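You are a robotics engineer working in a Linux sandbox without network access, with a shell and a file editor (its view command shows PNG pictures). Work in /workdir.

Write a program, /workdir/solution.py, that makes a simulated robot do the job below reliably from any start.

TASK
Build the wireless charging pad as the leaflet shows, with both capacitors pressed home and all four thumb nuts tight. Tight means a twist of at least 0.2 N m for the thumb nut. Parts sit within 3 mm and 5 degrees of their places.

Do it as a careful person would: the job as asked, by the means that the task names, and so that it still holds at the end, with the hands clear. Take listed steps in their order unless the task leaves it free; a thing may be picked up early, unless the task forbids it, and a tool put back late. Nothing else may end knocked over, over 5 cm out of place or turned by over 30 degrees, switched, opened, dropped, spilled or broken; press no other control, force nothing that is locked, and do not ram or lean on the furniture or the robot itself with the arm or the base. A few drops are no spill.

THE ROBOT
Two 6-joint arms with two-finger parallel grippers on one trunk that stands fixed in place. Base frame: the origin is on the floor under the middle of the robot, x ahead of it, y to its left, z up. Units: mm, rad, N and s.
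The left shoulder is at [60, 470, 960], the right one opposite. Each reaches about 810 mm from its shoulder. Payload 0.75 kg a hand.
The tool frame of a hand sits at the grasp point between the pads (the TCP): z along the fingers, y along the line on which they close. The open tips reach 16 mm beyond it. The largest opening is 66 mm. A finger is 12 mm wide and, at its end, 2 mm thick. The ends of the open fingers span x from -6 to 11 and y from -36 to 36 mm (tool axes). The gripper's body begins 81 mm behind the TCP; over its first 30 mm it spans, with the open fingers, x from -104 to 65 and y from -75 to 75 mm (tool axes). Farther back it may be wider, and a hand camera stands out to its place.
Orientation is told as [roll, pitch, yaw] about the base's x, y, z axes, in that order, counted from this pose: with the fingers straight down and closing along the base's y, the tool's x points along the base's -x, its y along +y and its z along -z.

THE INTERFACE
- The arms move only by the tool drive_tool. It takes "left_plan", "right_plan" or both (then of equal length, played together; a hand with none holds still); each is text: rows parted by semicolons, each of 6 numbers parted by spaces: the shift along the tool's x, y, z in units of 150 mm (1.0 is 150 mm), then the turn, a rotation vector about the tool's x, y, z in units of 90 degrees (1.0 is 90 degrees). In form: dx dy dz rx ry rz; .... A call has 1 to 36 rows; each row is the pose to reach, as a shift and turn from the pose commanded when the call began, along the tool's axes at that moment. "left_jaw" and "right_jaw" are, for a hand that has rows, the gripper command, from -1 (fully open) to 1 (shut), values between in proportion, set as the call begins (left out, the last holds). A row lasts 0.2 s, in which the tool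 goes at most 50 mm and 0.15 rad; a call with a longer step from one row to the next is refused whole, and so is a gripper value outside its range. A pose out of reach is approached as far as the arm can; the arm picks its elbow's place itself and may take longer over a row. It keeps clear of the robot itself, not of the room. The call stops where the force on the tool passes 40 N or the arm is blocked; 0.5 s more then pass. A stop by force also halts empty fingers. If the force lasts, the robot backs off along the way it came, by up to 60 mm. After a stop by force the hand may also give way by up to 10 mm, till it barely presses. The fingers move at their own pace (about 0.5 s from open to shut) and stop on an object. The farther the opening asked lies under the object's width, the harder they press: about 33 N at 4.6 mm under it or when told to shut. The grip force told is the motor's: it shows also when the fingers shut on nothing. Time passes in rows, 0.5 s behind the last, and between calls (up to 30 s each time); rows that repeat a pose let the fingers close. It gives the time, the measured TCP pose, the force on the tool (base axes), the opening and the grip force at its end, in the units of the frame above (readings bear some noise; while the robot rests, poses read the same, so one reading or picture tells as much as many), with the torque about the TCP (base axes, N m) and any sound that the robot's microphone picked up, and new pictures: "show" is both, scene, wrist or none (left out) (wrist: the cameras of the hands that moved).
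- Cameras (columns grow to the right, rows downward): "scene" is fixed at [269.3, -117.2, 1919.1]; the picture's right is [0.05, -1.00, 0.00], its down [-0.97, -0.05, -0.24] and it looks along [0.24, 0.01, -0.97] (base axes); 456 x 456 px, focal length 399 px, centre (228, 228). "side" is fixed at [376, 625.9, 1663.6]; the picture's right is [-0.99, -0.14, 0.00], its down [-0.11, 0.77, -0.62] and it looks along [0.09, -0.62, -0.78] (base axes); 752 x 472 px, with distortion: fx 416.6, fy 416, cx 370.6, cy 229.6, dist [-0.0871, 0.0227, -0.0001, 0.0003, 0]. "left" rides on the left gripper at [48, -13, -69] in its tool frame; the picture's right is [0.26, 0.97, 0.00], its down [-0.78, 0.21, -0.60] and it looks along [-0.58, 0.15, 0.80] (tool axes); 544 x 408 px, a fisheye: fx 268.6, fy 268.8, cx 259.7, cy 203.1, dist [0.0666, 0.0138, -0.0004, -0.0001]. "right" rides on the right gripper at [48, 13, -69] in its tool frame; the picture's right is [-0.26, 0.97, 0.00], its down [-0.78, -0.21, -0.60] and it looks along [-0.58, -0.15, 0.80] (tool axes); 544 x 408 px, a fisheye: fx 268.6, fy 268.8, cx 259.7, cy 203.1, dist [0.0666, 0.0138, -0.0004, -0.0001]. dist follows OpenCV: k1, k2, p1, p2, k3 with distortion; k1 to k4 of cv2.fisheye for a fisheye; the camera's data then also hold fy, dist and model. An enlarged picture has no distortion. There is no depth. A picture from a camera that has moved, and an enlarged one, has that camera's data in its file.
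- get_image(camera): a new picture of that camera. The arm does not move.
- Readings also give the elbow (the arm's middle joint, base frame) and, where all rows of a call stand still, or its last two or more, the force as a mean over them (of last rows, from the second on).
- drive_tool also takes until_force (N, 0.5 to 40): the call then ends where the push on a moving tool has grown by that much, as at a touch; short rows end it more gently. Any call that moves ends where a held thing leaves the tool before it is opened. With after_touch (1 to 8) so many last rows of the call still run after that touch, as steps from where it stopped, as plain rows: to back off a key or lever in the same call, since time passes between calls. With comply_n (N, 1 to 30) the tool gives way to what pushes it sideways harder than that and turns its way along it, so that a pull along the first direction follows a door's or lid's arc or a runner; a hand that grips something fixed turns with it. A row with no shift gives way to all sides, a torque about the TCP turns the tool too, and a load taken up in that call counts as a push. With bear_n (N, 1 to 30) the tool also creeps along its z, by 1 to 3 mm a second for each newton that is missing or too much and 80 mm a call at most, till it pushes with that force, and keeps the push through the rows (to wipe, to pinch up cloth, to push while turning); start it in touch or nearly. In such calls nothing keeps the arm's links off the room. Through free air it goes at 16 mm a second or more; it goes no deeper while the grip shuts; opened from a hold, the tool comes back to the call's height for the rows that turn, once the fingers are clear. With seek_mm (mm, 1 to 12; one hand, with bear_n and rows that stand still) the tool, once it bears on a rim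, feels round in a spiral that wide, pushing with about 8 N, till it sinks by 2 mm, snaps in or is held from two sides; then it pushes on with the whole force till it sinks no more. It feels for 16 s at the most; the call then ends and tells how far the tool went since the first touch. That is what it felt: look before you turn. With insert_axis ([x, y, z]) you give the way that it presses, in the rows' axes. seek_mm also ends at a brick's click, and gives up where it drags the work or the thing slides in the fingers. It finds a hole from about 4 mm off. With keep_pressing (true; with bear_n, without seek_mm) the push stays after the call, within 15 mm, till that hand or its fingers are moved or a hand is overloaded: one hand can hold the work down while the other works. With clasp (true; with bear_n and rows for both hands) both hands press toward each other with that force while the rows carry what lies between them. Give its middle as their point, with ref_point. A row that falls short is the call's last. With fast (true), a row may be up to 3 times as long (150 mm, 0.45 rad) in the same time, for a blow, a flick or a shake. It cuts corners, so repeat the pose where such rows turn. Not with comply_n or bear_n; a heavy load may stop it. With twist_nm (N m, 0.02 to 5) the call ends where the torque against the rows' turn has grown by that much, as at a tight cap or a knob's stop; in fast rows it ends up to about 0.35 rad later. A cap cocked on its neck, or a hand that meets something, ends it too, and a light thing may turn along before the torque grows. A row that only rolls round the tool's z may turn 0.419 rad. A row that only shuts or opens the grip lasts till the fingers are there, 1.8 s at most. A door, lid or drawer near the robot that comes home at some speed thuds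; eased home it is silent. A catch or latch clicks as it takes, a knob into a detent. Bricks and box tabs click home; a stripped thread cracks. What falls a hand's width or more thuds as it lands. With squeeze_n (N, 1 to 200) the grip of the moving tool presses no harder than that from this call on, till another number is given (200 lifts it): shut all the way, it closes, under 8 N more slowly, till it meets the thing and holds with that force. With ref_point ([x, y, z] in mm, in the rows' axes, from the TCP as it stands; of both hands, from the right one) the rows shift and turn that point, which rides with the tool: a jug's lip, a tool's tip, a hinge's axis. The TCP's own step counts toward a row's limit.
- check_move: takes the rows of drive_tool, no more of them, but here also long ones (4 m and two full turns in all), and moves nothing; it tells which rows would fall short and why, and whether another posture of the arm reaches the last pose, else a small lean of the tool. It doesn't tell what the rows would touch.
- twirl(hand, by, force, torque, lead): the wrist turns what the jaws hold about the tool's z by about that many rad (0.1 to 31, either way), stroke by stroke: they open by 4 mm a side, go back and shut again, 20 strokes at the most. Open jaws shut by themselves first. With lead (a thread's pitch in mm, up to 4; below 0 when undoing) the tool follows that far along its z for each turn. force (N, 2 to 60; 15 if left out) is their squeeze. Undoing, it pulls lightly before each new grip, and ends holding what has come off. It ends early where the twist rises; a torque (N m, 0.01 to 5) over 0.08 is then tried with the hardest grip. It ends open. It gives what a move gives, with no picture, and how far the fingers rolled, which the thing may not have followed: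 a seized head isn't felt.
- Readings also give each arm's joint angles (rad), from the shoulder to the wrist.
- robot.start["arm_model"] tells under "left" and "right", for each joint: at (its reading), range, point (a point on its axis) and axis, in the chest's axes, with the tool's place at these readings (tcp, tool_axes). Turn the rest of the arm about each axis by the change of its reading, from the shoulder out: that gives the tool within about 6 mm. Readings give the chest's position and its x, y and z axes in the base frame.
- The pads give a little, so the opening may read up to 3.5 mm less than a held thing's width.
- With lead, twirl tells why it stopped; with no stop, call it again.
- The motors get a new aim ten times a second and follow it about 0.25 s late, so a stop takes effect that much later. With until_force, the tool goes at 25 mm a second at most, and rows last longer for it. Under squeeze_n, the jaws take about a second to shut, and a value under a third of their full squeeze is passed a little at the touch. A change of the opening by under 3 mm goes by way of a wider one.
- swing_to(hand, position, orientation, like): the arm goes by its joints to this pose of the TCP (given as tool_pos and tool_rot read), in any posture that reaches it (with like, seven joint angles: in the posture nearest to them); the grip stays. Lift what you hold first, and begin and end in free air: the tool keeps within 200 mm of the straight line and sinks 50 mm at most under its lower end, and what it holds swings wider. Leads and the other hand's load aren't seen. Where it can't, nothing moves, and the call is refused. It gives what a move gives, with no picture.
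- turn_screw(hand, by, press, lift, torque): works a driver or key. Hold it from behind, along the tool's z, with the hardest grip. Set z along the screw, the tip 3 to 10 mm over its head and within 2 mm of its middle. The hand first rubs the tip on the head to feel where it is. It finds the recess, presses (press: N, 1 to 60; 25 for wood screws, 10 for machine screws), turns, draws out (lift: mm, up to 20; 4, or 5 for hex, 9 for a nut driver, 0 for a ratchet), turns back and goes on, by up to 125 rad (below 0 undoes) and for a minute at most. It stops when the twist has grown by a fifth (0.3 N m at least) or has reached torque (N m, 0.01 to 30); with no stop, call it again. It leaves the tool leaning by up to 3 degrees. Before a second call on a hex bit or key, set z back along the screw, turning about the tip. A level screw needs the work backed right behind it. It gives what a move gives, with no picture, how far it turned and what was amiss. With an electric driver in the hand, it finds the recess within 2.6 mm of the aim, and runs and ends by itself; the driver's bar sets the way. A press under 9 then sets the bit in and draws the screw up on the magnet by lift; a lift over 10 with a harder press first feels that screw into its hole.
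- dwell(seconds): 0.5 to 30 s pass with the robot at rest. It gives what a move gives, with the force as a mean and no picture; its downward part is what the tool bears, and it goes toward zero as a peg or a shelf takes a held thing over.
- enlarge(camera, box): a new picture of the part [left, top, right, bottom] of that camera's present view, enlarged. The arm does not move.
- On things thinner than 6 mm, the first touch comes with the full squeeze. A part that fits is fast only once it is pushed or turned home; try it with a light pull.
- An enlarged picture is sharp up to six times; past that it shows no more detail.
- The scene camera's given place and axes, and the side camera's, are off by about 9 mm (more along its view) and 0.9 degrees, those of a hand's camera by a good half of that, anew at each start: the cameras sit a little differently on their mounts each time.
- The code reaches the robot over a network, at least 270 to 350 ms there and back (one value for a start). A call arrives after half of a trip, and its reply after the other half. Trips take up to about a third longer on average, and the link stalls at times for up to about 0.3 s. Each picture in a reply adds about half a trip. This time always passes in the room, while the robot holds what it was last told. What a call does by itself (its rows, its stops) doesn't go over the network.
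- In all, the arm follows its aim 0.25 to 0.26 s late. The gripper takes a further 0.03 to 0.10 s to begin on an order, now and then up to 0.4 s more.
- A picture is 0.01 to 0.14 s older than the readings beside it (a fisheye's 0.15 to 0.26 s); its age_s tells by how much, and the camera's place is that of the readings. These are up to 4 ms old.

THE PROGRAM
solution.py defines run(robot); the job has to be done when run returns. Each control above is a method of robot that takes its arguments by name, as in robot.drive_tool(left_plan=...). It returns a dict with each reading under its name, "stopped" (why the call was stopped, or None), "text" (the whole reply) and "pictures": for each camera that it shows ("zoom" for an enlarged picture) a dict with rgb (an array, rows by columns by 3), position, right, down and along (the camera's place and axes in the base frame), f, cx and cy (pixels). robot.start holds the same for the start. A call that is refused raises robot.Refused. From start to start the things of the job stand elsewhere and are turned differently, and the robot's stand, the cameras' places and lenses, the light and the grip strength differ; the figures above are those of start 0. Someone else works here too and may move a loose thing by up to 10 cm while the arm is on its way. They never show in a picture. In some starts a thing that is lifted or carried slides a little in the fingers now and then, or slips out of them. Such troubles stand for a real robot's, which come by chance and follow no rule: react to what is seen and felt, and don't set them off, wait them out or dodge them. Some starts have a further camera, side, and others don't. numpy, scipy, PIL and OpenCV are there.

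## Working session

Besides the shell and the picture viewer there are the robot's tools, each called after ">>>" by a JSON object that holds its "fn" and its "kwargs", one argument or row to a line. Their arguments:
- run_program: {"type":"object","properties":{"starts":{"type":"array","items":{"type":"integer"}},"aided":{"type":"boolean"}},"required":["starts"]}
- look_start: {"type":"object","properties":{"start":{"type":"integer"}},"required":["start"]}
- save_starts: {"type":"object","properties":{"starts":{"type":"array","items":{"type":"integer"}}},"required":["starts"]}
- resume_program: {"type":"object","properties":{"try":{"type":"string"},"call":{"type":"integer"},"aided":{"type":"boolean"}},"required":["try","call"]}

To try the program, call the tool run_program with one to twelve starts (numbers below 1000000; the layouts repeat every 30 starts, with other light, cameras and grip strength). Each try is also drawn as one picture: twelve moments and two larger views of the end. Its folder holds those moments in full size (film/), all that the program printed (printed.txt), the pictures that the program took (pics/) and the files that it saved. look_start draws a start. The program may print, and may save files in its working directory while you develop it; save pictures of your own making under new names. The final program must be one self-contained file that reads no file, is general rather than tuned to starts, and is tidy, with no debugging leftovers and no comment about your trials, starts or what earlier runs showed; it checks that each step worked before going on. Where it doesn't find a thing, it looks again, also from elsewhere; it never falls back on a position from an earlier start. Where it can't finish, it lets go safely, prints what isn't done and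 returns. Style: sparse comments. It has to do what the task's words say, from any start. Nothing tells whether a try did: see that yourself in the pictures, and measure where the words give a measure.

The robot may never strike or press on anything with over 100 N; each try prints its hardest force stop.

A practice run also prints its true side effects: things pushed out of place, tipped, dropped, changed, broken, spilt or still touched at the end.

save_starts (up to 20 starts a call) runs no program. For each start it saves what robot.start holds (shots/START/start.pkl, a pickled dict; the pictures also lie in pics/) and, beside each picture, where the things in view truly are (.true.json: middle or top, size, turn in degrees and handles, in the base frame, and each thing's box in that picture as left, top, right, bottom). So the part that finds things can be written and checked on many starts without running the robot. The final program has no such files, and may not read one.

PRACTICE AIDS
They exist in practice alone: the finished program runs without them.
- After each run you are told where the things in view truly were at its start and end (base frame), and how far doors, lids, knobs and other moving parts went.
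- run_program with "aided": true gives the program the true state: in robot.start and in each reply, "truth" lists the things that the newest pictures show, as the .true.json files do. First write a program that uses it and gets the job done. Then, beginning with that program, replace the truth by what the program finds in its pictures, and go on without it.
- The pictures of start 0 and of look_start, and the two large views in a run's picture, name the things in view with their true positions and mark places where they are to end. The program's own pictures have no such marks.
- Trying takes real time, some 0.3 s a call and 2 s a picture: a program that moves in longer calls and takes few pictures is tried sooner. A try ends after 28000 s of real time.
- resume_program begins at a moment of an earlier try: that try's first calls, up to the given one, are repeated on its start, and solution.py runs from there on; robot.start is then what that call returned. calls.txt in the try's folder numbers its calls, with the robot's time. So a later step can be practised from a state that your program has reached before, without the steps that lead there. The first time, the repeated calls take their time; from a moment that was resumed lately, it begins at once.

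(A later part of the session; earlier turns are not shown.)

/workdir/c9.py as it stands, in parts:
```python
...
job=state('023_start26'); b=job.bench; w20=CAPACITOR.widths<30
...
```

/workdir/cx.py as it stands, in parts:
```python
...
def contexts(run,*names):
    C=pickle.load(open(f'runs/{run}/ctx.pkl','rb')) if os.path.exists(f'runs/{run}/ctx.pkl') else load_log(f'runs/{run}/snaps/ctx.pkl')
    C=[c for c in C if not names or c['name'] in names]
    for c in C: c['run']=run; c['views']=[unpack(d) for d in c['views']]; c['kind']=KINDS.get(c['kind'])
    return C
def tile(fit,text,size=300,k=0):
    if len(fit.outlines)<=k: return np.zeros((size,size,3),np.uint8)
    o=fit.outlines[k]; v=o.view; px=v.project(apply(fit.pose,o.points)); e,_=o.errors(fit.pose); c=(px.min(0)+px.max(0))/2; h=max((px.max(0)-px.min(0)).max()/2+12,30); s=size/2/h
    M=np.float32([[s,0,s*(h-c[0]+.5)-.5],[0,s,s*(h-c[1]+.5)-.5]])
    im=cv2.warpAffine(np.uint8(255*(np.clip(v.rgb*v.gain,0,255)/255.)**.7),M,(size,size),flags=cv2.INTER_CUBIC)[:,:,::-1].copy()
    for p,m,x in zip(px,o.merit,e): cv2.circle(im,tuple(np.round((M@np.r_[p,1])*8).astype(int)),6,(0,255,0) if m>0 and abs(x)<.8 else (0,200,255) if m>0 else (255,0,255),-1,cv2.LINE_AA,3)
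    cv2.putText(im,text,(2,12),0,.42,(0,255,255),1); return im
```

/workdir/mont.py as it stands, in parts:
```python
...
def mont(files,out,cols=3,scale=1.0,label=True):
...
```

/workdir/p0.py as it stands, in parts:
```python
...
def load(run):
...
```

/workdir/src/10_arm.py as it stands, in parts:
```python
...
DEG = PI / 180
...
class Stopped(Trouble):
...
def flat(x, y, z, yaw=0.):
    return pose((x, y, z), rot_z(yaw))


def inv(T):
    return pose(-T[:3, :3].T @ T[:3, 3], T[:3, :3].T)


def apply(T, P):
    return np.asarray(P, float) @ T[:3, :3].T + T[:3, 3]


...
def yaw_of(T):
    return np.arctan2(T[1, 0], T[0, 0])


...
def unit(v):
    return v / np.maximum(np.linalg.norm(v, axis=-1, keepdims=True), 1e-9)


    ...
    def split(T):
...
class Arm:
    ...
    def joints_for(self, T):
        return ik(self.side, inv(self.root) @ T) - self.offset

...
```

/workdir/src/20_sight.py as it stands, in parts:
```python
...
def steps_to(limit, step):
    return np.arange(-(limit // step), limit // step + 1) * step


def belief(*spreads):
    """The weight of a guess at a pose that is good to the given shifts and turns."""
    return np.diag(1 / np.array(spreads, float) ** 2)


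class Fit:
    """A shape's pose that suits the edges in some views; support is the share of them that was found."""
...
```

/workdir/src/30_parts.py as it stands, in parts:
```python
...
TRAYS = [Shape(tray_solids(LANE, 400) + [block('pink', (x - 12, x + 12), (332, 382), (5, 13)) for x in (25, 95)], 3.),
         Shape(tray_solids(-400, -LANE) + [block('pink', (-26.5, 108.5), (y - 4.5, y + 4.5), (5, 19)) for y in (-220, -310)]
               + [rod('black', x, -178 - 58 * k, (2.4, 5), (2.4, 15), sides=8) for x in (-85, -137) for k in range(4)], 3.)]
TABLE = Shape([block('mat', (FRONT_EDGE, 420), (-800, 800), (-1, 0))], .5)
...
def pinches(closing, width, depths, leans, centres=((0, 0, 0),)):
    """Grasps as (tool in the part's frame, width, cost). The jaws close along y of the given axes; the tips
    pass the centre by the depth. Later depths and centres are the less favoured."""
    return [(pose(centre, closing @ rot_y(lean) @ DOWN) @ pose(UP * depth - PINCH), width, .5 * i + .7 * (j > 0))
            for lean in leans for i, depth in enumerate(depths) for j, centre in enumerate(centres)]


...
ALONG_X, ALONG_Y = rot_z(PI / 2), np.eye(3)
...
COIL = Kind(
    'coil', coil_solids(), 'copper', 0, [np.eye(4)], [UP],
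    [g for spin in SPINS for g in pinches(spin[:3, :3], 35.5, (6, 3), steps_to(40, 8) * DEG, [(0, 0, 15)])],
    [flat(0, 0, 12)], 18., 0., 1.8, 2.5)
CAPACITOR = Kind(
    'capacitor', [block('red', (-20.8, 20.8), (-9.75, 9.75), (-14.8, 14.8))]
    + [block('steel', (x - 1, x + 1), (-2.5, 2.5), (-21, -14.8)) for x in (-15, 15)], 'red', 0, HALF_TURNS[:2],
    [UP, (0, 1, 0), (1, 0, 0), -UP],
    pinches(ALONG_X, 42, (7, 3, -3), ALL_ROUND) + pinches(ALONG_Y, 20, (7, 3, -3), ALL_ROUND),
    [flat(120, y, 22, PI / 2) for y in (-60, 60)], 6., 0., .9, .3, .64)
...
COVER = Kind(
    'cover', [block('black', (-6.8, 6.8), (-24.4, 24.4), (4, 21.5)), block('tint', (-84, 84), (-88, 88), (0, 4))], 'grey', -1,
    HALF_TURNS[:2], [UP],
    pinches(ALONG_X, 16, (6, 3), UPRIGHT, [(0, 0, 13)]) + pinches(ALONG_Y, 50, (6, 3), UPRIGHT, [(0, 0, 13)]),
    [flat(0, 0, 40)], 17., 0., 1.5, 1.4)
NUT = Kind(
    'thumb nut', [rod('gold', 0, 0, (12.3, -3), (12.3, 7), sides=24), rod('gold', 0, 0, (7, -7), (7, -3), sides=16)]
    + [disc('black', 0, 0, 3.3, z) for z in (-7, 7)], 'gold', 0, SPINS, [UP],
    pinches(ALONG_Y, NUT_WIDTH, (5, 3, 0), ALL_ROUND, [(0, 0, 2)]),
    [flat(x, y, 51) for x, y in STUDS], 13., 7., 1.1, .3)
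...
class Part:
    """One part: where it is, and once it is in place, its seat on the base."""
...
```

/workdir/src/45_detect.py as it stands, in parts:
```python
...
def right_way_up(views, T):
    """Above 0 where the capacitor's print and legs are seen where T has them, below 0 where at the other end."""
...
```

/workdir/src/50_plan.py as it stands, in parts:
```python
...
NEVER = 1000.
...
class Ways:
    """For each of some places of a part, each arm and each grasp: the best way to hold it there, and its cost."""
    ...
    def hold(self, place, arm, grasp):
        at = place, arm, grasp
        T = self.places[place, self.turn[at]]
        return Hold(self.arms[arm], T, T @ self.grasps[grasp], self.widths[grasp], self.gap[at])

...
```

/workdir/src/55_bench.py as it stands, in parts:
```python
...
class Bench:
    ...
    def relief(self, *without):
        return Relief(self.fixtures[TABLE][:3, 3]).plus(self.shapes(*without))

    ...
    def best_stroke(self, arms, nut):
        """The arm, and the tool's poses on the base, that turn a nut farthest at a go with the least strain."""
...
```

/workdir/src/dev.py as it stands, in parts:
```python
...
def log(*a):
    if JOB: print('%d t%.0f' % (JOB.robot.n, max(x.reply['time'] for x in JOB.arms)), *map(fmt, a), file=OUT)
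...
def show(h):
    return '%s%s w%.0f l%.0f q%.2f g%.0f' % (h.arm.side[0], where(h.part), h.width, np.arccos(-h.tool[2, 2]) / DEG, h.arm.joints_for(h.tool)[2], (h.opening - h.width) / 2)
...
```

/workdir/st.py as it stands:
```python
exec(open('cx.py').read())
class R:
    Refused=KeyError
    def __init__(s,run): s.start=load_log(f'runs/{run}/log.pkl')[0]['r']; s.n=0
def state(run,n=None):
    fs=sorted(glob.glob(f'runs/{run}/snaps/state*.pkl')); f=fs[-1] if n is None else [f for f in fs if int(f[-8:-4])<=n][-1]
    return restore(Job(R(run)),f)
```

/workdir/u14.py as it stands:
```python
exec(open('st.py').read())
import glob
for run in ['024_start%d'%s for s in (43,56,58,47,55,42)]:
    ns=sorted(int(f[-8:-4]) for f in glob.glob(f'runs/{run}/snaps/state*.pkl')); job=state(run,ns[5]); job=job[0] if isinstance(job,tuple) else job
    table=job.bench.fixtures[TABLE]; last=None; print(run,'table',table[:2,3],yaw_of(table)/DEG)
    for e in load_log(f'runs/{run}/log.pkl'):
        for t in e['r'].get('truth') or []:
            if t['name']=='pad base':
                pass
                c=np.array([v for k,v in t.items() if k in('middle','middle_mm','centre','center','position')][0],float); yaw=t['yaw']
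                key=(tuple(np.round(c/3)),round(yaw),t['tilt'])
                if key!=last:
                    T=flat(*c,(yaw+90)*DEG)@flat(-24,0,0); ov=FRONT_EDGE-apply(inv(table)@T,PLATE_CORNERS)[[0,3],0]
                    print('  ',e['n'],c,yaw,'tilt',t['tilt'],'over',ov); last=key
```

```bash
cd /workdir && cat c9.py; python3 - <<'E'
import json,glob
for s in range(30):
    fs=glob.glob(f'/workdir/shots/{s}/pics/*scene*.true.json') or glob.glob(f'/workdir/shots/{s}/*scene*.true.json')
    T=json.load(open(fs[0])); T=T if isinstance(T,list) else T.get('things') or T
    b=[t for t in T if t['name']=='pad base'][0]
    print(s,b.get('centre') or b, b.get('yaw'),end=' | ')
    if s%3==2: print()
E
grep -h "" /dev/null; python3 - <<'E'
exec(open('/workdir/st.py').read())
seen={}
for d in sorted(glob.glob('runs/02[1-4]_start*')):
    run=d[5:]; lay=int(run.split('start')[1])%30
    if lay in seen: continue
    try: job=state(run,40)
    except Exception as e: continue
    if job.bench.fixtures: T=job.bench.fixtures[TABLE]; seen[lay]=(run,T[:2,3].round(),round(yaw_of(T)/DEG,1))
for k in sorted(seen): print(k,*seen[k],end=' | ')
E
```

```text
exec(open('st.py').read())
job=state('023_start26'); b=job.bench; w20=CAPACITOR.widths<30
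for x in (420,430,440,450,460):
  for y in (0,30,50,66,80):
    out=[]
    for yaw in (-8,0,8):
        b.base=flat(x,y,751,yaw*DEG); b.parts=[Part(COIL,b.base@COIL.seats[0])]
        g=Ways(job.arms,b.relief(*TRAYS),CAPACITOR,[b.base@s for s in CAPACITOR.seats])
        out.append('%5.1f/%5.1f'%(min(g.cost[:,:,w20].min((1,2)).max(),99),min(g.cost[:,:,~w20].min((1,2)).max(),99)))
    print(x,y,*out)
0 [600.0, -60.0, 774.0] -90.0 | 1 [497.0, 76.0, 774.0] -86.0 | 2 [500.0, 40.0, 774.0] -90.0 | 
3 [446.0, -54.0, 774.0] -93.0 | 4 [589.0, 78.0, 774.0] -88.0 | 5 [542.0, -2.0, 774.0] -86.0 | 
6 [600.0, 40.0, 774.0] -90.0 | 7 [477.0, -6.0, 774.0] -89.0 | 8 [539.0, -17.0, 774.0] -94.0 | 
9 [492.0, -50.0, 774.0] -94.0 | 10 [535.0, 86.0, 774.0] -98.0 | 11 [496.0, -39.0, 774.0] -89.0 | 
12 [556.0, 105.0, 774.0] -89.0 | 13 [587.0, 30.0, 774.0] -88.0 | 14 [500.0, 90.0, 774.0] -90.0 | 
15 [519.0, 84.0, 774.0] 78.0 | 16 [500.0, 90.0, 774.0] -90.0 | 17 [535.0, 95.0, 774.0] -85.0 | 
18 [507.0, 28.0, 774.0] -88.0 | 19 [502.0, 55.0, 774.0] -90.0 | 20 [497.0, 83.0, 774.0] -93.0 | 
21 [568.0, 28.0, 774.0] -85.0 | 22 [551.0, 24.0, 774.0] -89.0 | 23 [483.0, -99.0, 774.0] -85.0 | 
24 [505.0, -13.0, 774.0] -92.0 | 25 [550.0, 90.0, 774.0] -90.0 | 26 [599.0, 79.0, 774.0] -86.0 | 
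27 [493.0, 31.0, 774.0] -90.0 | 28 [600.0, 90.0, 774.0] -90.0 | 29 [541.0, 101.0, 774.0] -85.0 | 
0 021_start0 [595. -62.] -0.3 | 1 024_start31 [497.  95.] 0.7 | 2 021_start2 [500.  50.] 1.1 | 3 021_start3 [450. -52.] 1.1 | 4 021_start4 [595.  93.] 0.3 | 5 023_start5 [551. -13.] -0.2 | 6 021_start6 [594.  32.] -0.4 | 7 021_start7 [503. -18.] -1.1 | 8 021_start8 [503. -14.] -0.3 | 9 021_start9 [493. -63.] -0.2 | 10 021_start10 [553.  85.] -0.4 | 11 024_start41 [498. -56.] 0.4 | 12 024_start42 [548.  92.] 0.6 | 13 023_start13 [600.  38.] -0.4 | 14 024_start44 [492.  90.] -0.1 | 15 021_start15 [492.  93.] 0.3 | 16 021_start16 [500.  86.] -0.6 | 17 024_start47 [551.  88.] -0.3 | 18 024_start48 [493.  39.] -0.2 | 19 021_start19 [496.  40.] -0.1 | 20 024_start50 [498.  94.] 0.5 | 22 023_start22 [551.  43.] 0.4 | 24 024_start54 [500.  -9.] 0.3 | 25 024_start55 [546.  91.] 0.1 | 26 023_start26 [605.  89.] 0.1 | 28 024_start58 [602.  90.] 0.2 | 
```

```bash
cd /workdir && cat > c13.py <<'E'
exec(open('st.py').read())
job=state('023_start26'); b=job.bench
G=pinches(ALONG_Y,20,(7,3),steps_to(50,2.5)*DEG); grasps=np.array([g[0] for g in G]); widths=np.array([g[1] for g in G])
for a in job.arms: print(a.side,a.offset/DEG,a.root[:3,3])
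for x in (440,448,456,462):
  for y in (8,28,92,122):
    out=[]
    for yaw in (-4,0,4):
        b.base=flat(x,y,751,yaw*DEG); b.parts=[Part(COIL,b.base@COIL.seats[0])]
        g=Ways(job.arms,b.relief(*TRAYS),CAPACITOR,[b.base@s for s in CAPACITOR.seats],grasps,widths)
        k=g.cost.min((1,2)).argmax(); a,gi=np.unravel_index(g.cost[k].argmin(),g.cost[k].shape); h=g.hold(k,a,gi)
        out.append('%5.1f %s'%(min(g.cost[k].min(),99),show(h).split(') ')[1]) if g.cost[k].min()<NEVER else '  --               ')
    b.base=flat(x,y,751,0); nuts=[]
    for s in NUT.seats[2:]:
        n=Part(NUT,b.base@s); n.seat=s; b.parts=[n,Part(COVER,b.base@COVER.seats[0])]
        try: arm,st=b.best_stroke(job.arms,n); nuts.append('%s %d l%.0f q%.2f'%(arm.side[0],len(st),np.arccos(min(1,-st[0][2,2]))/DEG,arm.joints_for(b.base@st)[:,2].min()))
        except Trouble: nuts.append('--')
    print(x,y,*out,'|',*nuts)
E
OMP_NUM_THREADS=1 python3 c13.py
```

```text
left [-0.44 -0.21  0.08  0.97 -1.56 -5.23] [-5.03  0.46  2.31]
right [ 0.26 -0.19 -0.07 -1.38 -0.96 -2.83] [-5.01  1.07  1.37]
440 8   2.8 w20 l45 q0.63 g9   2.2 w20 l43 q0.71 g9   3.5 w20 l48 q0.58 g9 | l 18 l18 q0.69 r 16 l21 q0.70
440 28   2.2 w20 l40 q0.68 g9   2.8 w20 l48 q0.66 g9   4.6 w20 l50 q0.48 g9 | l 41 l0 q0.51 r 15 l27 q0.71
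440 92   3.8 w20 l45 q0.52 g9   2.8 w20 l45 q0.63 g9   2.2 w20 l45 q0.73 g9 | l 41 l0 q0.88 l 13 l30 q0.70
440 122   2.4 w20 l43 q0.66 g9   1.9 w20 l40 q0.72 g9   1.6 w20 l38 q0.77 g9 | l 41 l0 q1.00 l 15 l27 q0.72
448 8   3.4 w20 l48 q0.58 g9   2.6 w20 l45 q0.66 g9   4.3 w20 l50 q0.51 g9 | l 16 l21 q0.74 r 16 l24 q0.70
448 28   2.7 w20 l43 q0.63 g9   3.3 w20 l50 q0.61 g9   --                | l 27 l3 q0.46 r 14 l27 q0.70
448 92   4.8 w20 l50 q0.47 g9   3.5 w20 l45 q0.56 g9   2.6 w20 l45 q0.66 g9 | l 41 l0 q0.83 l 13 l33 q0.70
448 122   3.0 w20 l45 q0.61 g9   2.3 w20 l43 q0.68 g9   1.8 w20 l40 q0.74 g9 | l 41 l0 q0.95 l 14 l27 q0.72
456 8   4.3 w20 l50 q0.51 g9   3.2 w20 l48 q0.61 g9   --                | l 16 l24 q0.73 r 14 l24 q0.73
456 28   3.3 w20 l45 q0.57 g9   4.1 w20 l50 q0.53 g9   --                | l 17 l18 q0.72 r 14 l30 q0.71
456 92   --                  4.3 w20 l50 q0.51 g9   3.2 w20 l45 q0.59 g9 | l 41 l0 q0.77 l 13 l36 q0.69
456 122   3.7 w20 l45 q0.53 g9   2.8 w20 l45 q0.63 g9   2.2 w20 l43 q0.70 g9 | l 41 l0 q0.90 l 14 l30 q0.72
462 8   --                  3.7 w20 l50 q0.58 g9   --                | l 15 l24 q0.72 r 14 l27 q0.74
462 28   4.0 w20 l48 q0.52 g9   4.9 w20 l50 q0.46 g9   --                | l 17 l21 q0.73 r 14 l33 q0.72
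462 92   --                  --                  3.7 w20 l50 q0.57 g9 | l 41 l0 q0.73 l 11 l33 q0.70
462 122   4.5 w20 l45 q0.45 g9   3.3 w20 l45 q0.58 g9   2.5 w20 l45 q0.68 g9 | l 41 l0 q0.86 l 14 l30 q0.68
```

```bash
cd /workdir && for s in 43 56 58 47 55 54 31 44; do echo == $s; grep -E " slid|base .* \[" runs/024_start$s/out.txt | awk '/ slide /{f=1} f{print} /base/&&p{f=0} {p=($3=="sliding")}' | sed -E 's/ t[0-9]+ / /; s/-0\.0/0/g; s/([ [])0\.0/\10/g' | head -22; done | cut -c1-110 | head -100
```

```text
== 43
67 slide left 2.45 [-135.8 -11.6 0 0 0 0]
68 base 0.90 700 [0 0.5 -1.5 -0.2 0.1 -0.1]
72 sliding [2.3 4.6 -0.2 0.2 0.4 0.3] [-1.8 -3.7 0 0 0 -0.2]
73 sliding [3.7 4.4 -0.4 0.4 0.6 1.0] [-4.7 -7.2 0 0 0 -0.7]
74 sliding [0.7 1.9 -0.2 0.3 0.4 0.5] [-5.3 -8.7 0 0 0 -0.9]
75 sliding [-0.8 -0.2 -0.1 0.3 0.6 0.3] [-4.7 -8.5 0 0 0 -1.1]
76 sliding [0.6 -1.2 0 0.2 0.6 0.2] [-5.2 -7.5 0 0 0 -1.2]
77 sliding [-11.9 -9.3 -2.2 0.5 0.7 -1.7] [4.3 -0.1 0 0 0 -0.3]
78 sliding [-11.9 -9.4 -2.3 0.4 0.6 -1.6] [13.8 7.4 0 0 0 0.5]
81 base 0.85 700 [3.4 -1.1 -0.6 0.1 -0.2 3.4]
81 slide left 0.28 [8.8 10.5 0 0 0 -1.8]
82 base 0.86 700 [-0.7 0.1 -1.3 -0.1 -0.8 0.1]
86 sliding [15.7 13.8 -0.3 0.8 -0.3 1.7] [-12.6 -11.0 0 0 0 -0.9]
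87 sliding [11.0 9.3 -0.3 0.9 -0.5 2.1] [-21.4 -18.5 0 0 0 -1.9]
88 sliding [14.0 11.8 -0.2 1.6 -0.6 1.9] [-25.0 -25.0 0 0 0 -2.8]
91 base 0.88 700 [-0.1 0.5 -1.1 0 -0.7 -1.1]
91 slide left 0.24 [-14.2 -13.1 0 0 0 -0.8]
92 base 0.88 700 [-0.1 0 -1.2 0 -0.8 0]
96 sliding [-19.7 -15.8 -0.3 -0.2 1.1 -1.7] [15.7 12.6 0 0 0 0.8]
97 sliding [-19.8 -14.1 -0.8 -0.9 1.5 -2.4] [25.0 23.9 0 0 0 2.0]
98 sliding [-19.9 -13.9 -0.9 -1.3 1.4 -2.5] [25.0 25.0 0 0 0 3.3]
101 base 0.88 700 [0.5 0.4 -1.3 0 -0.9 1.8]
== 56
68 slide left 1.49 [-146.4 -6.5 0 0 0 0]
69 base 0.88 700 [-0.3 0.2 0 0 0 0]
73 sliding [-0.8 5.3 -0.3 0.3 0.7 0.5] [0.6 -4.3 0 0 0 -0.2]
74 sliding [4.6 6.6 -0.4 0.4 0.8 0.8] [-3.0 -9.5 0 0 0 -0.7]
75 sliding [3.0 3.5 -0.7 0.6 0.8 0.8] [-5.5 -12.3 0 0 0 -1.0]
76 sliding [-0.8 -0.5 -0.4 0.5 0.8 0.5] [-4.8 -12.0 0 0 0 -1.3]
77 sliding [0 -1.2 -0.5 0.8 1.0 0.2] [-4.8 -11.0 0 0 0 -1.4]
78 sliding [-15.9 -13.1 -2.6 1.1 1.1 -2.0] [7.9 -0.6 0 0 0 -0.4]
79 sliding [-16.9 -13.1 -2.6 1.1 1.8 -2.4] [21.4 9.9 0 0 0 0.8]
82 base 0.80 700 [2.4 -2.6 -0.9 0.1 -0.9 -1.7]
82 slide left 04 [15.3 15.2 0 0 0 4.1]
83 base 0.84 700 [0 0.4 -1.1 0.1 -0.9 -0.1]
89 sliding [12.8 14.2 0.3 0.9 -0.6 0.8] [-10.2 -11.4 0 0 0 -0.4]
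90 sliding [6.6 7.0 0.2 1.3 -0.6 0.8] [-15.5 -17.0 0 0 0 -0.8]
91 sliding [7.3 6.6 0.2 1.3 -0.9 1.4] [-21.3 -22.2 0 0 0 -1.5]
94 base 0.82 700 [0.2 0.3 -1.0 0.1 -0.7 -3.0]
== 58
55 slide left 1.13 [-147.8 -25.9 0 0 0 0]
56 base 0.88 700 [0.1 -0.1 0.3 0 0 0]
60 sliding [-0.5 3.4 -0.2 0.4 0.8 0.3] [0.4 -2.7 0 0 0 -0.2]
61 sliding [2.7 4.0 -0.3 0.4 0.5 0.6] [-1.8 -6.0 0 0 0 -0.4]
62 sliding [2.1 2.0 -0.1 0.3 0.4 0.9] [-3.4 -7.5 0 0 0 -0.9]
63 sliding [1.0 1.2 -0.1 0.2 0.4 0.4] [-4.2 -8.5 0 0 0 -1.1]
64 sliding [-1.2 -3.0 -0.1 0.3 0.6 0.3] [-3.3 -6.0 0 0 0 -1.2]
65 sliding [-1.6 -1.2 0.2 0 0.4 -0.3] [-2.0 -5.1 0 0 0 -1.1]
66 sliding [-10.4 -8.3 -1.8 0.2 0.7 -1.5] [6.4 1.6 0 0 0 -0.4]
67 sliding [-10.3 -8.4 -1.9 0.2 0.9 -1.8] [14.6 8.3 0 0 0 0.6]
70 base 0.84 700 [2.8 -0.4 -0.6 -0.1 -0.8 5.6]
== 47
57 slide left 0.28 [-104.5 -21.3 0 0 0 0]
58 base 0.87 700 [0.1 0.1 0.3 0 0 -0.1]
62 sliding [-0.2 5.5 -1.0 0.3 0.6 0.4] [0.1 -4.4 0 0 0 -0.2]
63 sliding [1.8 3.7 -1.1 0.9 1.1 0.8] [-1.3 -7.3 0 0 0 -0.6]
64 sliding [0.5 -0.1 -1.1 0.6 1.1 0.6] [-1.8 -7.2 0 0 0 -0.9]
65 sliding [-1.6 -1.4 -1.2 0.6 0.9 -0.1] [-0.5 -6.1 0 0 0 -0.9]
66 sliding [-1.0 -1.6 -1.2 0.6 1.0 -0.1] [0.3 -4.8 0 0 0 -0.8]
67 sliding [-2.2 -1.9 -1.1 0.4 0.8 -0.4] [2.1 -3.2 0 0 0 -0.6]
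70 base 0.89 700 [1.0 -3.7 0.7 -0.1 0 1.3]
== 55
66 slide left 0.41 [-117.7 -25.9 0 0 0 0]
67 base 0.89 700 [-0.3 0 0 0 0 0]
71 sliding [0.6 5.5 -0.2 0.3 0.7 0.6] [-0.5 -4.4 0 0 0 -0.3]
72 sliding [2.2 4.3 -0.2 0.5 0.9 0.8] [-2.2 -7.9 0 0 0 -0.7]
73 sliding [-0.9 0.8 0.1 0.6 0.9 0.3] [-1.5 -8.5 0 0 0 -0.8]
74 sliding [0.5 -1.3 -0.2 0.7 0.9 0.1] [-1.9 -7.5 0 0 0 -0.9]
75 sliding [0.2 -1.2 -0.1 0.6 0.8 0] [-2.1 -6.5 0 0 0 -0.9]
76 sliding [-0.6 -1.1 -0.1 0.4 0.3 -0.2] [-1.6 -5.6 0 0 0 -0.8]
77 sliding [-2.1 -1.4 0.1 0.5 0.7 -0.5] [0.1 -4.5 0 0 0 -0.6]
80 base 0.85 700 [2.3 -1.9 1.0 0 0 1.6]
== 54
57 slide right 0.74 [-93.0 10.9 0.1 0 0 0]
58 base 0.89 700 [-0.5 0 0.4 0 0.1 0]
62 sliding [2.6 -4.5 0.2 -0.2 0.5 -0.9] [-2.0 3.6 0 0 0 0.5]
63 sliding [4.2 -4.8 0.1 -0.3 0.6 -0.9] [-5.4 7.5 0 0 0 0.9]
64 sliding [0.3 -0.4 0.1 -0.5 0.7 -0.4] [-5.6 7.8 0 0 0 1.1]
65 sliding [-1.9 2.4 0.3 -0.4 0.6 0.1] [-4.1 5.8 0 0 0 1.1]
66 sliding [-1.6 0.9 0.4 -0.3 0.5 0] [-2.8 5.1 0 0 0 1.1]
67 sliding [-2.0 1.2 0.3 -0.7 0.7 0.4] [-1.2 4.1 0 0 0 0.9]
70 base 0.89 700 [2.8 2.2 0.9 0 0.1 -0.6]
== 31
77 slide left 0.11 [-82.9 -5.8 0 0 0 0]
78 base 0.89 700 [-0.4 0.2 0 0 0 0]
82 sliding [-1.2 4.0 -0.2 0.4 0.8 0.5] [1.0 -3.2 0 0 0 -0.2]
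83 sliding [2.5 4.1 -0.3 0.7 1.0 0.9] [-1.1 -6.5 0 0 0 -0.7]
84 sliding [0.9 1.6 -0.4 0.6 1.0 0.4] [-1.8 -7.8 0 0 0 -0.9]
85 sliding [-2.5 -1.9 -0.3 0.5 1.1 0] [0.2 -6.3 0 0 0 -0.9]
86 sliding [-2.5 -1.8 -0.4 0.7 1.1 -0.3] [2.2 -4.8 0 0 0 -0.8]
89 base 0.90 700 [2.2 -1.2 0.7 -0.1 0 0.2]
== 44
66 slide left 05 [-79.5 -26.0 0 0 0 0]
67 base 0.85 700 [-0.2 -0.1 0.1 0 0 0]
71 sliding [-1.7 2.3 -0.1 0.2 0.5 0.4] [1.4 -1.9 0 0 0 -0.2]
72 sliding [-1.1 0.8 0 0.1 0.8 0.3] [2.2 -2.5 0 0 0 -0.4]
73 sliding [0.6 -0.3 0 0.2 0.7 0.1] [1.7 -2.3 0 0 0 -0.4]
74 sliding [0.8 0 0.2 0.1 0.7 0.2] [1.1 -2.3 0 0 0 -0.5]
75 sliding [0.1 -0.9 0 0.1 0.7 0.1] [1.0 -1.6 0 0 0 -0.6]
```

```bash
cd /workdir && python3 u14.py 2>&1 | awk '/024_start47/{f=1} /024_start55/{f=0} f' | awk '{k=$2 $3 $4 $5; if (k!=p) print; p=k}' | awk '$1>500' | head -40; cat src/40_find.py
```

```text
   742 [426.  69. 774.] -84.0 tilt 1 over [ 8.1  27.89]
   743 [427.  69. 774.] -84.0 tilt 0 over [ 7.1  26.89]
   828 [426.  68. 774.] -85.0 tilt 0 over [ 9.86 26.53]
   879 [424.  68. 774.] -85.0 tilt 0 over [11.86 28.53]
   880 [425.  68. 774.] -85.0 tilt 0 over [10.86 27.53]
   882 [424.  68. 774.] -85.0 tilt 0 over [11.86 28.53]
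   909 [424.  68. 774.] -86.0 tilt 0 over [13.59 27.13]
   947 [422.  68. 774.] -86.0 tilt 1 over [15.59 29.13]
   952 [423.  68. 774.] -86.0 tilt 0 over [14.59 28.13]
   972 [422.  68. 774.] -87.0 tilt 0 over [17.29 27.69]
   990 [421.  68. 774.] -87.0 tilt 0 over [18.29 28.69]
   1023 [420.  67. 774.] -87.0 tilt 0 over [19.28 29.69]
   1041 [419.  68. 774.] -88.0 tilt 1 over [21.96 29.22]
   1042 [420.  67. 774.] -88.0 tilt 0 over [20.95 28.22]
   1047 [420.  68. 774.] -88.0 tilt 0 over [20.96 28.22]
   1048 [420.  67. 774.] -88.0 tilt 0 over [20.95 28.22]
   1059 [419.  67. 774.] -88.0 tilt 1 over [21.95 29.22]
   1066 [418.  68. 774.] -88.0 tilt 1 over [22.96 30.22]
   1069 [419.  67. 774.] -88.0 tilt 0 over [21.95 29.22]
   1072 [418.  68. 774.] -88.0 tilt 1 over [22.96 30.22]
   1075 [418.  67. 774.] -88.0 tilt 1 over [22.95 30.22]
   1076 [418.  68. 774.] -88.0 tilt 1 over [22.96 30.22]
   1080 [418.  67. 774.] -88.0 tilt 1 over [22.95 30.22]
   1081 [418.  68. 774.] -88.0 tilt 1 over [22.96 30.22]
   1084 [418.  67. 772.] -88.0 tilt 1 over [22.95 30.22]
   1113 [416.  67. 772.] -89.0 tilt 1 over [26.58 30.71]
   1131 [415.  68. 772.] -90.0 tilt 1 over [29.19 30.17]
   1146 [415.  67. 772.] -90.0 tilt 1 over [29.18 30.17]
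   1203 [413.  67. 772.] -91.0 tilt 1 over [32.75 30.59]
   1221 [412.  67. 772.] -91.0 tilt 1 over [33.75 31.59]
   1230 [411.  66. 772.] -92.0 tilt 1 over [36.27 30.97]
   1327 [408.  64. 772.] -93.0 tilt 1 over [40.75 32.32]
   1363 [407.  64. 772.] -94.0 tilt 1 over [43.21 31.64]
   1381 [406.  63. 772.] -94.0 tilt 1 over [44.21 32.63]
   1408 [405.  63. 772.] -95.0 tilt 1 over [46.63 31.92]
   1435 [403.  62. 772.] -95.0 tilt 1 over [48.62 33.92]
   1444 [403.  62. 772.] -96.0 tilt 1 over [50.01 32.17]
   1471 [402.  61. 772.] -96.0 tilt 1 over [51.   33.17]
   1507 [400.  61. 772.] -97.0 tilt 1 over [54.35 33.39]
   1795 [397.  61. 772.] -97.0 tilt 1 over [57.35 36.39]


# ---------------------------------------------------------------- finding the base, and learning each arm's errors from it

def level_grid(centre, half, z, step):
    half = np.broadcast_to(half, 2)
    x, y = np.meshgrid(centre[0] + steps_to(half[0], step), centre[1] + steps_to(half[1], step))
    return np.dstack([x, y, np.full(x.shape, z)])


def find_base(view, centre, spread, yaws):
    """Looks for the pattern of black brackets round the given place."""
    step, half = 2., 70
    points = level_grid(centre, spread + half * step, BENCH + PLATE + 3, step)
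    colours, seen = view.colours(points)
    grey = colours.mean(2) + 10
    dark = (np.clip((.85 - grey / cv2.morphologyEx(grey, cv2.MORPH_CLOSE, np.ones((11, 11)))) / .3, 0, 1) * seen).astype(np.float32)
    dark = (cv2.GaussianBlur(dark, (0, 0), 1.2) - cv2.GaussianBlur(dark, (0, 0), 5)) * seen
    found = []
    for scale, yaw in itertools.product((.92, .96, 1, 1.04, 1.08), yaws):
        pattern = np.zeros((2 * half + 1,) * 2, np.uint8)
        for look, rings in BASE.solids:
            if look == 'black':
                corners = (rings[0] @ rot_z(yaw).T)[:, :2] * scale / step + half
                cv2.fillConvexPoly(pattern, np.round(corners * 8).astype(np.int32), 255, cv2.LINE_AA, 3)
        _, score, _, (i, j) = cv2.minMaxLoc(cv2.matchTemplate(dark, np.float32(pattern / pattern.sum()), cv2.TM_CCORR))
        hub = view.eye + (points[j + half, i + half] - view.eye) / scale
        found.append((score, pose(hub - UP * 3, rot_z(yaw))))
    found.sort(key=lambda v: -v[0])
    guesses = []
    for _, T in found[:60]:
        if len(guesses) < 2 or all(abs(wrap(yaw_of(T) - yaw_of(other))) > .4 for other in guesses):
            guesses.append(T)
    fits = [Fit([view], BASE, T, belief(40, 40, 40, .3, .3, .3), 10.) for T in guesses[:7]]
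    best = max(fits, key=lambda fit: fit.support)
    return best if best.support > .6 and best.count > 250 else None


def find_fingers(arm, pictures):
    """Where the open fingers truly are, in the tool's frame as the camera's told place has it."""
    shape, views = fingers(66.), [View(picture, arm.told_mount) for picture in pictures]
    guesses = [pose(d) for d in grid(steps_to(16, 1.6), steps_to(12, 1.5), steps_to(16, 4))]
    scores = sum(Outline(view, shape, np.eye(4), 100).scores(guesses, 3.) for view in views[:2])
    return Fit(views, shape, np.eye(4), belief(6, 6, 6, .006, .006, .006), 7., guesses[scores.argmax()])


def calibrate(arms, sightings, places):
    """Fits joint offsets, shoulders and camera mounts to sightings of shapes that stand level. Returns their places."""
    n = 15 * len(arms)
    spreads = np.r_[np.tile(np.r_[[.05] * 6, 3, 3, 2, np.ones(6)], len(arms)), 3, .006, .006, np.tile([50, 50, .2], len(places))]
    doubts = {arm: np.linalg.cholesky(np.linalg.inv(arm.fingers.weight) + np.diag([.2, .2, .2, .002, .002, .002]) ** 2) for arm in arms}

    def settings(x):
        trunk = nudged(pose((450, 0, BENCH)), np.r_[0, 0, x[n:n + 3], 0]) @ pose((-450, 0, -BENCH))
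        values = {arm: (v[:6], shifted(trunk, v[6:9]), inv(nudged(arm.fingers.pose, doubts[arm] @ v[9:])) @ arm.told_mount)
                  for arm, v in zip(arms, x[:n].reshape(-1, 15))}
        return values, {shape: flat(*T[:2, 3] + v[:2], T[2, 3], yaw_of(T) + v[2])
                        for (shape, T), v in zip(places.items(), x[n + 3:].reshape(-1, 3))}

    seen = []
    for arm, view, shape, fit in sightings:
        doubt = np.linalg.inv(fit.weight) + np.diag([.25, .25, .25, .001, .001, .001]) ** 2 * (1 if shape is BASE else 4)
        seen.append((arm, view.joints, view.camera, shape, fit.pose, np.linalg.inv(np.linalg.cholesky(doubt))))

    def residuals(x):
        values, where = settings(x)
        out = []
        for arm, q, camera, shape, T, weight in seen:
            offset, root, mount = values[arm]
            miss = weight @ difference(camera @ inv(root @ fk(arm.side, q + offset) @ mount) @ where[shape], T)
            out.append(miss / (1 + miss @ miss / 60) ** .25)
        return np.r_[np.concatenate(out), x / spreads]

    values, where = settings(least_squares(residuals, np.zeros(len(spreads)), x_scale=spreads, method='lm', ftol=1e-4).x)
    for arm in arms:
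        arm.offset, arm.root, arm.mount = values[arm]
    return where


def white_balance(views, base):
    """The gains that make the grey plate grey."""
    found = []
    for view in views:
        colours, seen = view.colours(apply(base, level_grid((20, 0), (100, 80), 0, 4)))
        found.append(colours[seen & (colours.min(2) > 60) & (colours.max(2) < 235)])
    cast = np.median(np.log(np.vstack(found) / np.vstack(found).mean(1, keepdims=True)), 0)
    return views[0].gain * np.exp(-cast)
```

```bash
cd /workdir && sed -n '1,/^def tidy/p' src/45_detect.py; python3 - <<'E'
exec(open('/workdir/st.py').read())
for d in sorted(glob.glob('runs/024_start*')):
    run=d[5:]; job=state(run,33); b=job.bench; f=open(d+'/log.pkl','rb'); e=pickle.load(f); t=[t for t in e['r']['truth'] if t['name']=='pad base'][0]
    T=b.fixtures[TABLE]
    print(run,'truth',t['centre'][:2],t['yaw'],'mine',apply(b.base,(24,0,0))[:2],'%.1f'%(yaw_of(b.base)/DEG),'table',T[:2,3],'%.1f'%(yaw_of(T)/DEG),*[((inv(T)@b.fixtures[k])[:2,3],round(yaw_of(inv(T)@b.fixtures[k])/DEG,1)) for k in TRAYS])
E
```

```text
# ---------------------------------------------------------------- finding the trays and the parts

HUES = {'mat': (-.165, -.085), 'tray': (-.105, .075), 'grey': (0, -.02), 'red': (.9, -.06), 'gold': (.25, -.92),
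        'copper': (.45, -.32), 'pink': (.22, .03), 'beige': (.07, -.28)}


def share_of(hue, tones):
    """How surely each tone is of that hue and of no other."""
    odds = {}
    for name, (a, b) in HUES.items():
        spread = .045 + .18 * np.hypot(a, b)
        odds[name] = (1 + ((tones[..., 1] - a) ** 2 + (tones[..., 2] - b) ** 2) / (8 * spread ** 2)) ** -6
    return odds[hue] / sum(odds.values())


def worth(view, points):
    """A view counts for more the nearer it is and the steeper it looks down."""
    sight = view.eye - points
    return np.maximum(sight[..., 2], 0) ** 3 / (sight ** 2).sum(-1) ** 2.5 * 1e5


def evidence(views, points, hue, shade=0):
    """How far the views agree on the hue at a grid of points; with a shade, also on its being lighter or darker than round about."""
    total, weights = np.zeros(points.shape[:2]), np.zeros(points.shape[:2])
    for view in views:
        rows, columns = np.nonzero(view.inside(view.project(points[::6, ::6])) & (worth(view, points[::6, ::6]) > .04))
        if len(rows):
            window = np.s_[max(6 * rows.min() - 6, 0):6 * rows.max() + 7, max(6 * columns.min() - 6, 0):6 * columns.max() + 7]
            colours, seen = view.colours(points[window])
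            tones = tone(colours)
            share, weight = share_of(hue, tones), seen * worth(view, points[window])
            if shade:
                about = cv2.medianBlur(np.uint8(tones[..., 0] * 40), 31) / 40
                share *= np.clip(.5 + shade * (tones[..., 0] - about) / .3, 0, 1)
            total[window] += share * weight
            weights[window] += weight
    return np.float32(total / (weights + .02))


def match(image, outlines, step, ring=6.):
    """For each place of some outlines: the mean of the image inside them, less most of that just outside."""
    half = int((np.abs(np.vstack(outlines)).max() + ring) / step) + 2
    inside = np.zeros((2 * half + 1,) * 2, np.uint8)
    for outline in outlines:
        cv2.fillConvexPoly(inside, cv2.convexHull(np.int32(np.round((outline / step + half) * 8))), 1, cv2.LINE_8, 3)
    outside = cv2.dilate(inside, round_kernel(int(ring / step))) - inside
    return cv2.filter2D(image, -1, np.float32(inside / inside.sum() - .7 * outside / outside.sum()), borderType=cv2.BORDER_CONSTANT)


def find_fixtures(views, near):
    """The places of the two trays and of the bench."""
    points = level_grid(near, (330, 600), BENCH + 6, 4.)
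    blue, found = evidence(views, points, 'tray'), []
    outlines = [tray.solids[0][1][0, :, :2] for tray in TRAYS]
    for yaw in steps_to(15, 1) * DEG:
        _, score, _, (i, j) = cv2.minMaxLoc(match(blue, [outline @ rot_z(yaw)[:2, :2].T for outline in outlines], 4., 16.))
        found.append((score, flat(*points[j, i, :2], BENCH, yaw)))
    middle, places = max(found, key=lambda v: v[0])[1], {}
    bare, views = views, [view.among([(TABLE, middle)]) for view in views]
    for tray, outline in zip(TRAYS, outlines):
        centre, found = outline.mean(0), []
        for yaw in yaw_of(middle) + steps_to(12, 1.5) * DEG:
            scores = match(blue, [(outline - centre) @ rot_z(yaw)[:2, :2].T], 4., 16.)
            scores[np.linalg.norm(points - apply(middle, np.r_[centre, 0]), axis=2) > 110] = 0
            _, score, _, (i, j) = cv2.minMaxLoc(scores)
            found.append((score, flat(*points[j, i, :2], BENCH, yaw) @ flat(*-centre, 0)))
        guess = max(found, key=lambda v: v[0])[1]
        fits = [Fit(views, tray, guess, belief(30, 30, .3, .001, .001, .08), reach) for reach in (7., 14.)]
        fit = max(fits, key=lambda fit: fit.support)
        if fit.support < .3:
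            raise Trouble('a tray was not found')
        places[tray] = fit.pose
    middle = mean_pose(list(places.values()))
    views = [view.among(list(places.items()) + [(FLOOR, middle), (BACKDROP, middle)]) for view in bare]
    edge = Fit(views, TABLE, middle, belief(15, .1, .1, .0001, .0001, .02), 10.)
    return {TABLE: edge.pose if edge.support > .15 else middle, FLOOR: middle, **places}


def best_views(views, point, count=3):
    seeing = [view for view in views if view.inside(view.project(point), 15)]
    return sorted(seeing, key=lambda view: -worth(view, point))[:count]


def tidy(kind, T):
024_start31 truth [497.0, 76.0] -86.0 mine [495.98  80.45] 4.1 table [496.95  95.15] 0.7 (array([ 2.1 , -0.46]), np.float64(-0.2)) (array([ 2.06, -0.48]), np.float64(-0.1))
024_start41 truth [496.0, -39.0] -89.0 mine [494.67 -35.27] 1.2 table [497.73 -56.14] 0.4 (array([0.65, 0.45]), np.float64(-0.1)) (array([ 1.12, -0.53]), np.float64(0.0))
024_start42 truth [556.0, 105.0] -89.0 mine [553.14 107.69] 2.0 table [547.66  91.76] 0.6 (array([-0.9 ,  1.44]), np.float64(-0.2)) (array([14.75, -3.54]), np.float64(-0.3))
024_start43 truth [587.0, 30.0] -88.0 mine [588.49  28.43] 1.6 table [600.9   38.31] -0.3 (array([0.42, 0.22]), np.float64(-0.1)) (array([ 0.26, -0.33]), np.float64(0.1))
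024_start44 truth [500.0, 90.0] -90.0 mine [493.69  89.29] -0.3 table [492.38  89.82] -0.1 (array([ 0.13, -0.39]), np.float64(-0.1)) (array([ 1.38, -1.02]), np.float64(-0.0))
024_start47 truth [535.0, 95.0] -85.0 mine [536.87  92.03] 4.3 table [550.79  87.83] -0.3 (array([ 0.75, -0.19]), np.float64(-0.0)) (array([ 0.08, -0.77]), np.float64(0.1))
024_start48 truth [507.0, 28.0] -88.0 mine [503.12  26.49] 1.6 table [493.24  39.31] -0.2 (array([2.54, 0.08]), np.float64(-0.1)) (array([ 2.51, -0.77]), np.float64(0.0))
024_start50 truth [497.0, 83.0] -93.0 mine [494.81  85.8 ] -2.8 table [497.99  93.84] 0.5 (array([-0.2 , -0.62]), np.float64(-0.2)) (array([-0.3 , -1.16]), np.float64(-0.0))
024_start54 truth [505.0, -13.0] -92.0 mine [507.   -11.89] -2.3 table [500.01  -8.85] 0.3 (array([1.55, 0.09]), np.float64(-0.3)) (array([ 2.05, -0.41]), np.float64(-0.1))
024_start55 truth [550.0, 90.0] -90.0 mine [545.45  89.77] 0.0 table [545.74  90.57] 0.1 (array([-0.54, -0.1 ]), np.float64(-0.1)) (array([-0.16, -0.6 ]), np.float64(0.0))
024_start56 truth [599.0, 79.0] -86.0 mine [604.22  77.07] 4.2 table [606.16  89.03] -0.1 (array([-0.2, -0.8]), np.float64(-0.1)) (array([-0.3 , -1.01]), np.float64(-0.1))
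024_start58 truth [600.0, 90.0] -90.0 mine [601.67  90.08] 0.1 table [601.76  90.48] 0.2 (array([-0.49,  0.32]), np.float64(-0.2)) (array([ 0.7 , -0.23]), np.float64(-0.1))
```

```bash
cd /workdir && cat > c14.py <<'E'
exec(open('cx.py').read())
ims=[]
for c in contexts('024_start55','refit'):
    if c['kind'] is CAPACITOR and 283<c['n']<330:
        fit=Fit(c['views'],CAPACITOR.shape,c['pose'],belief(1,1,.3,.004,.004,.03),3.,doubtful=True)
        for k,v in enumerate(c['views']):
            s=unit(v.eye-c['pose'][:3,3])@c['pose'][:3,2]
            ims.append(tile(fit,'%d f%.2f r%.2f'%(c['n'],s,right_way_up([v],c['pose'])),260,k))
mont(ims,'v/a.png',6)
E
OMP_NUM_THREADS=1 python3 c14.py
```

```text
(no output)
```

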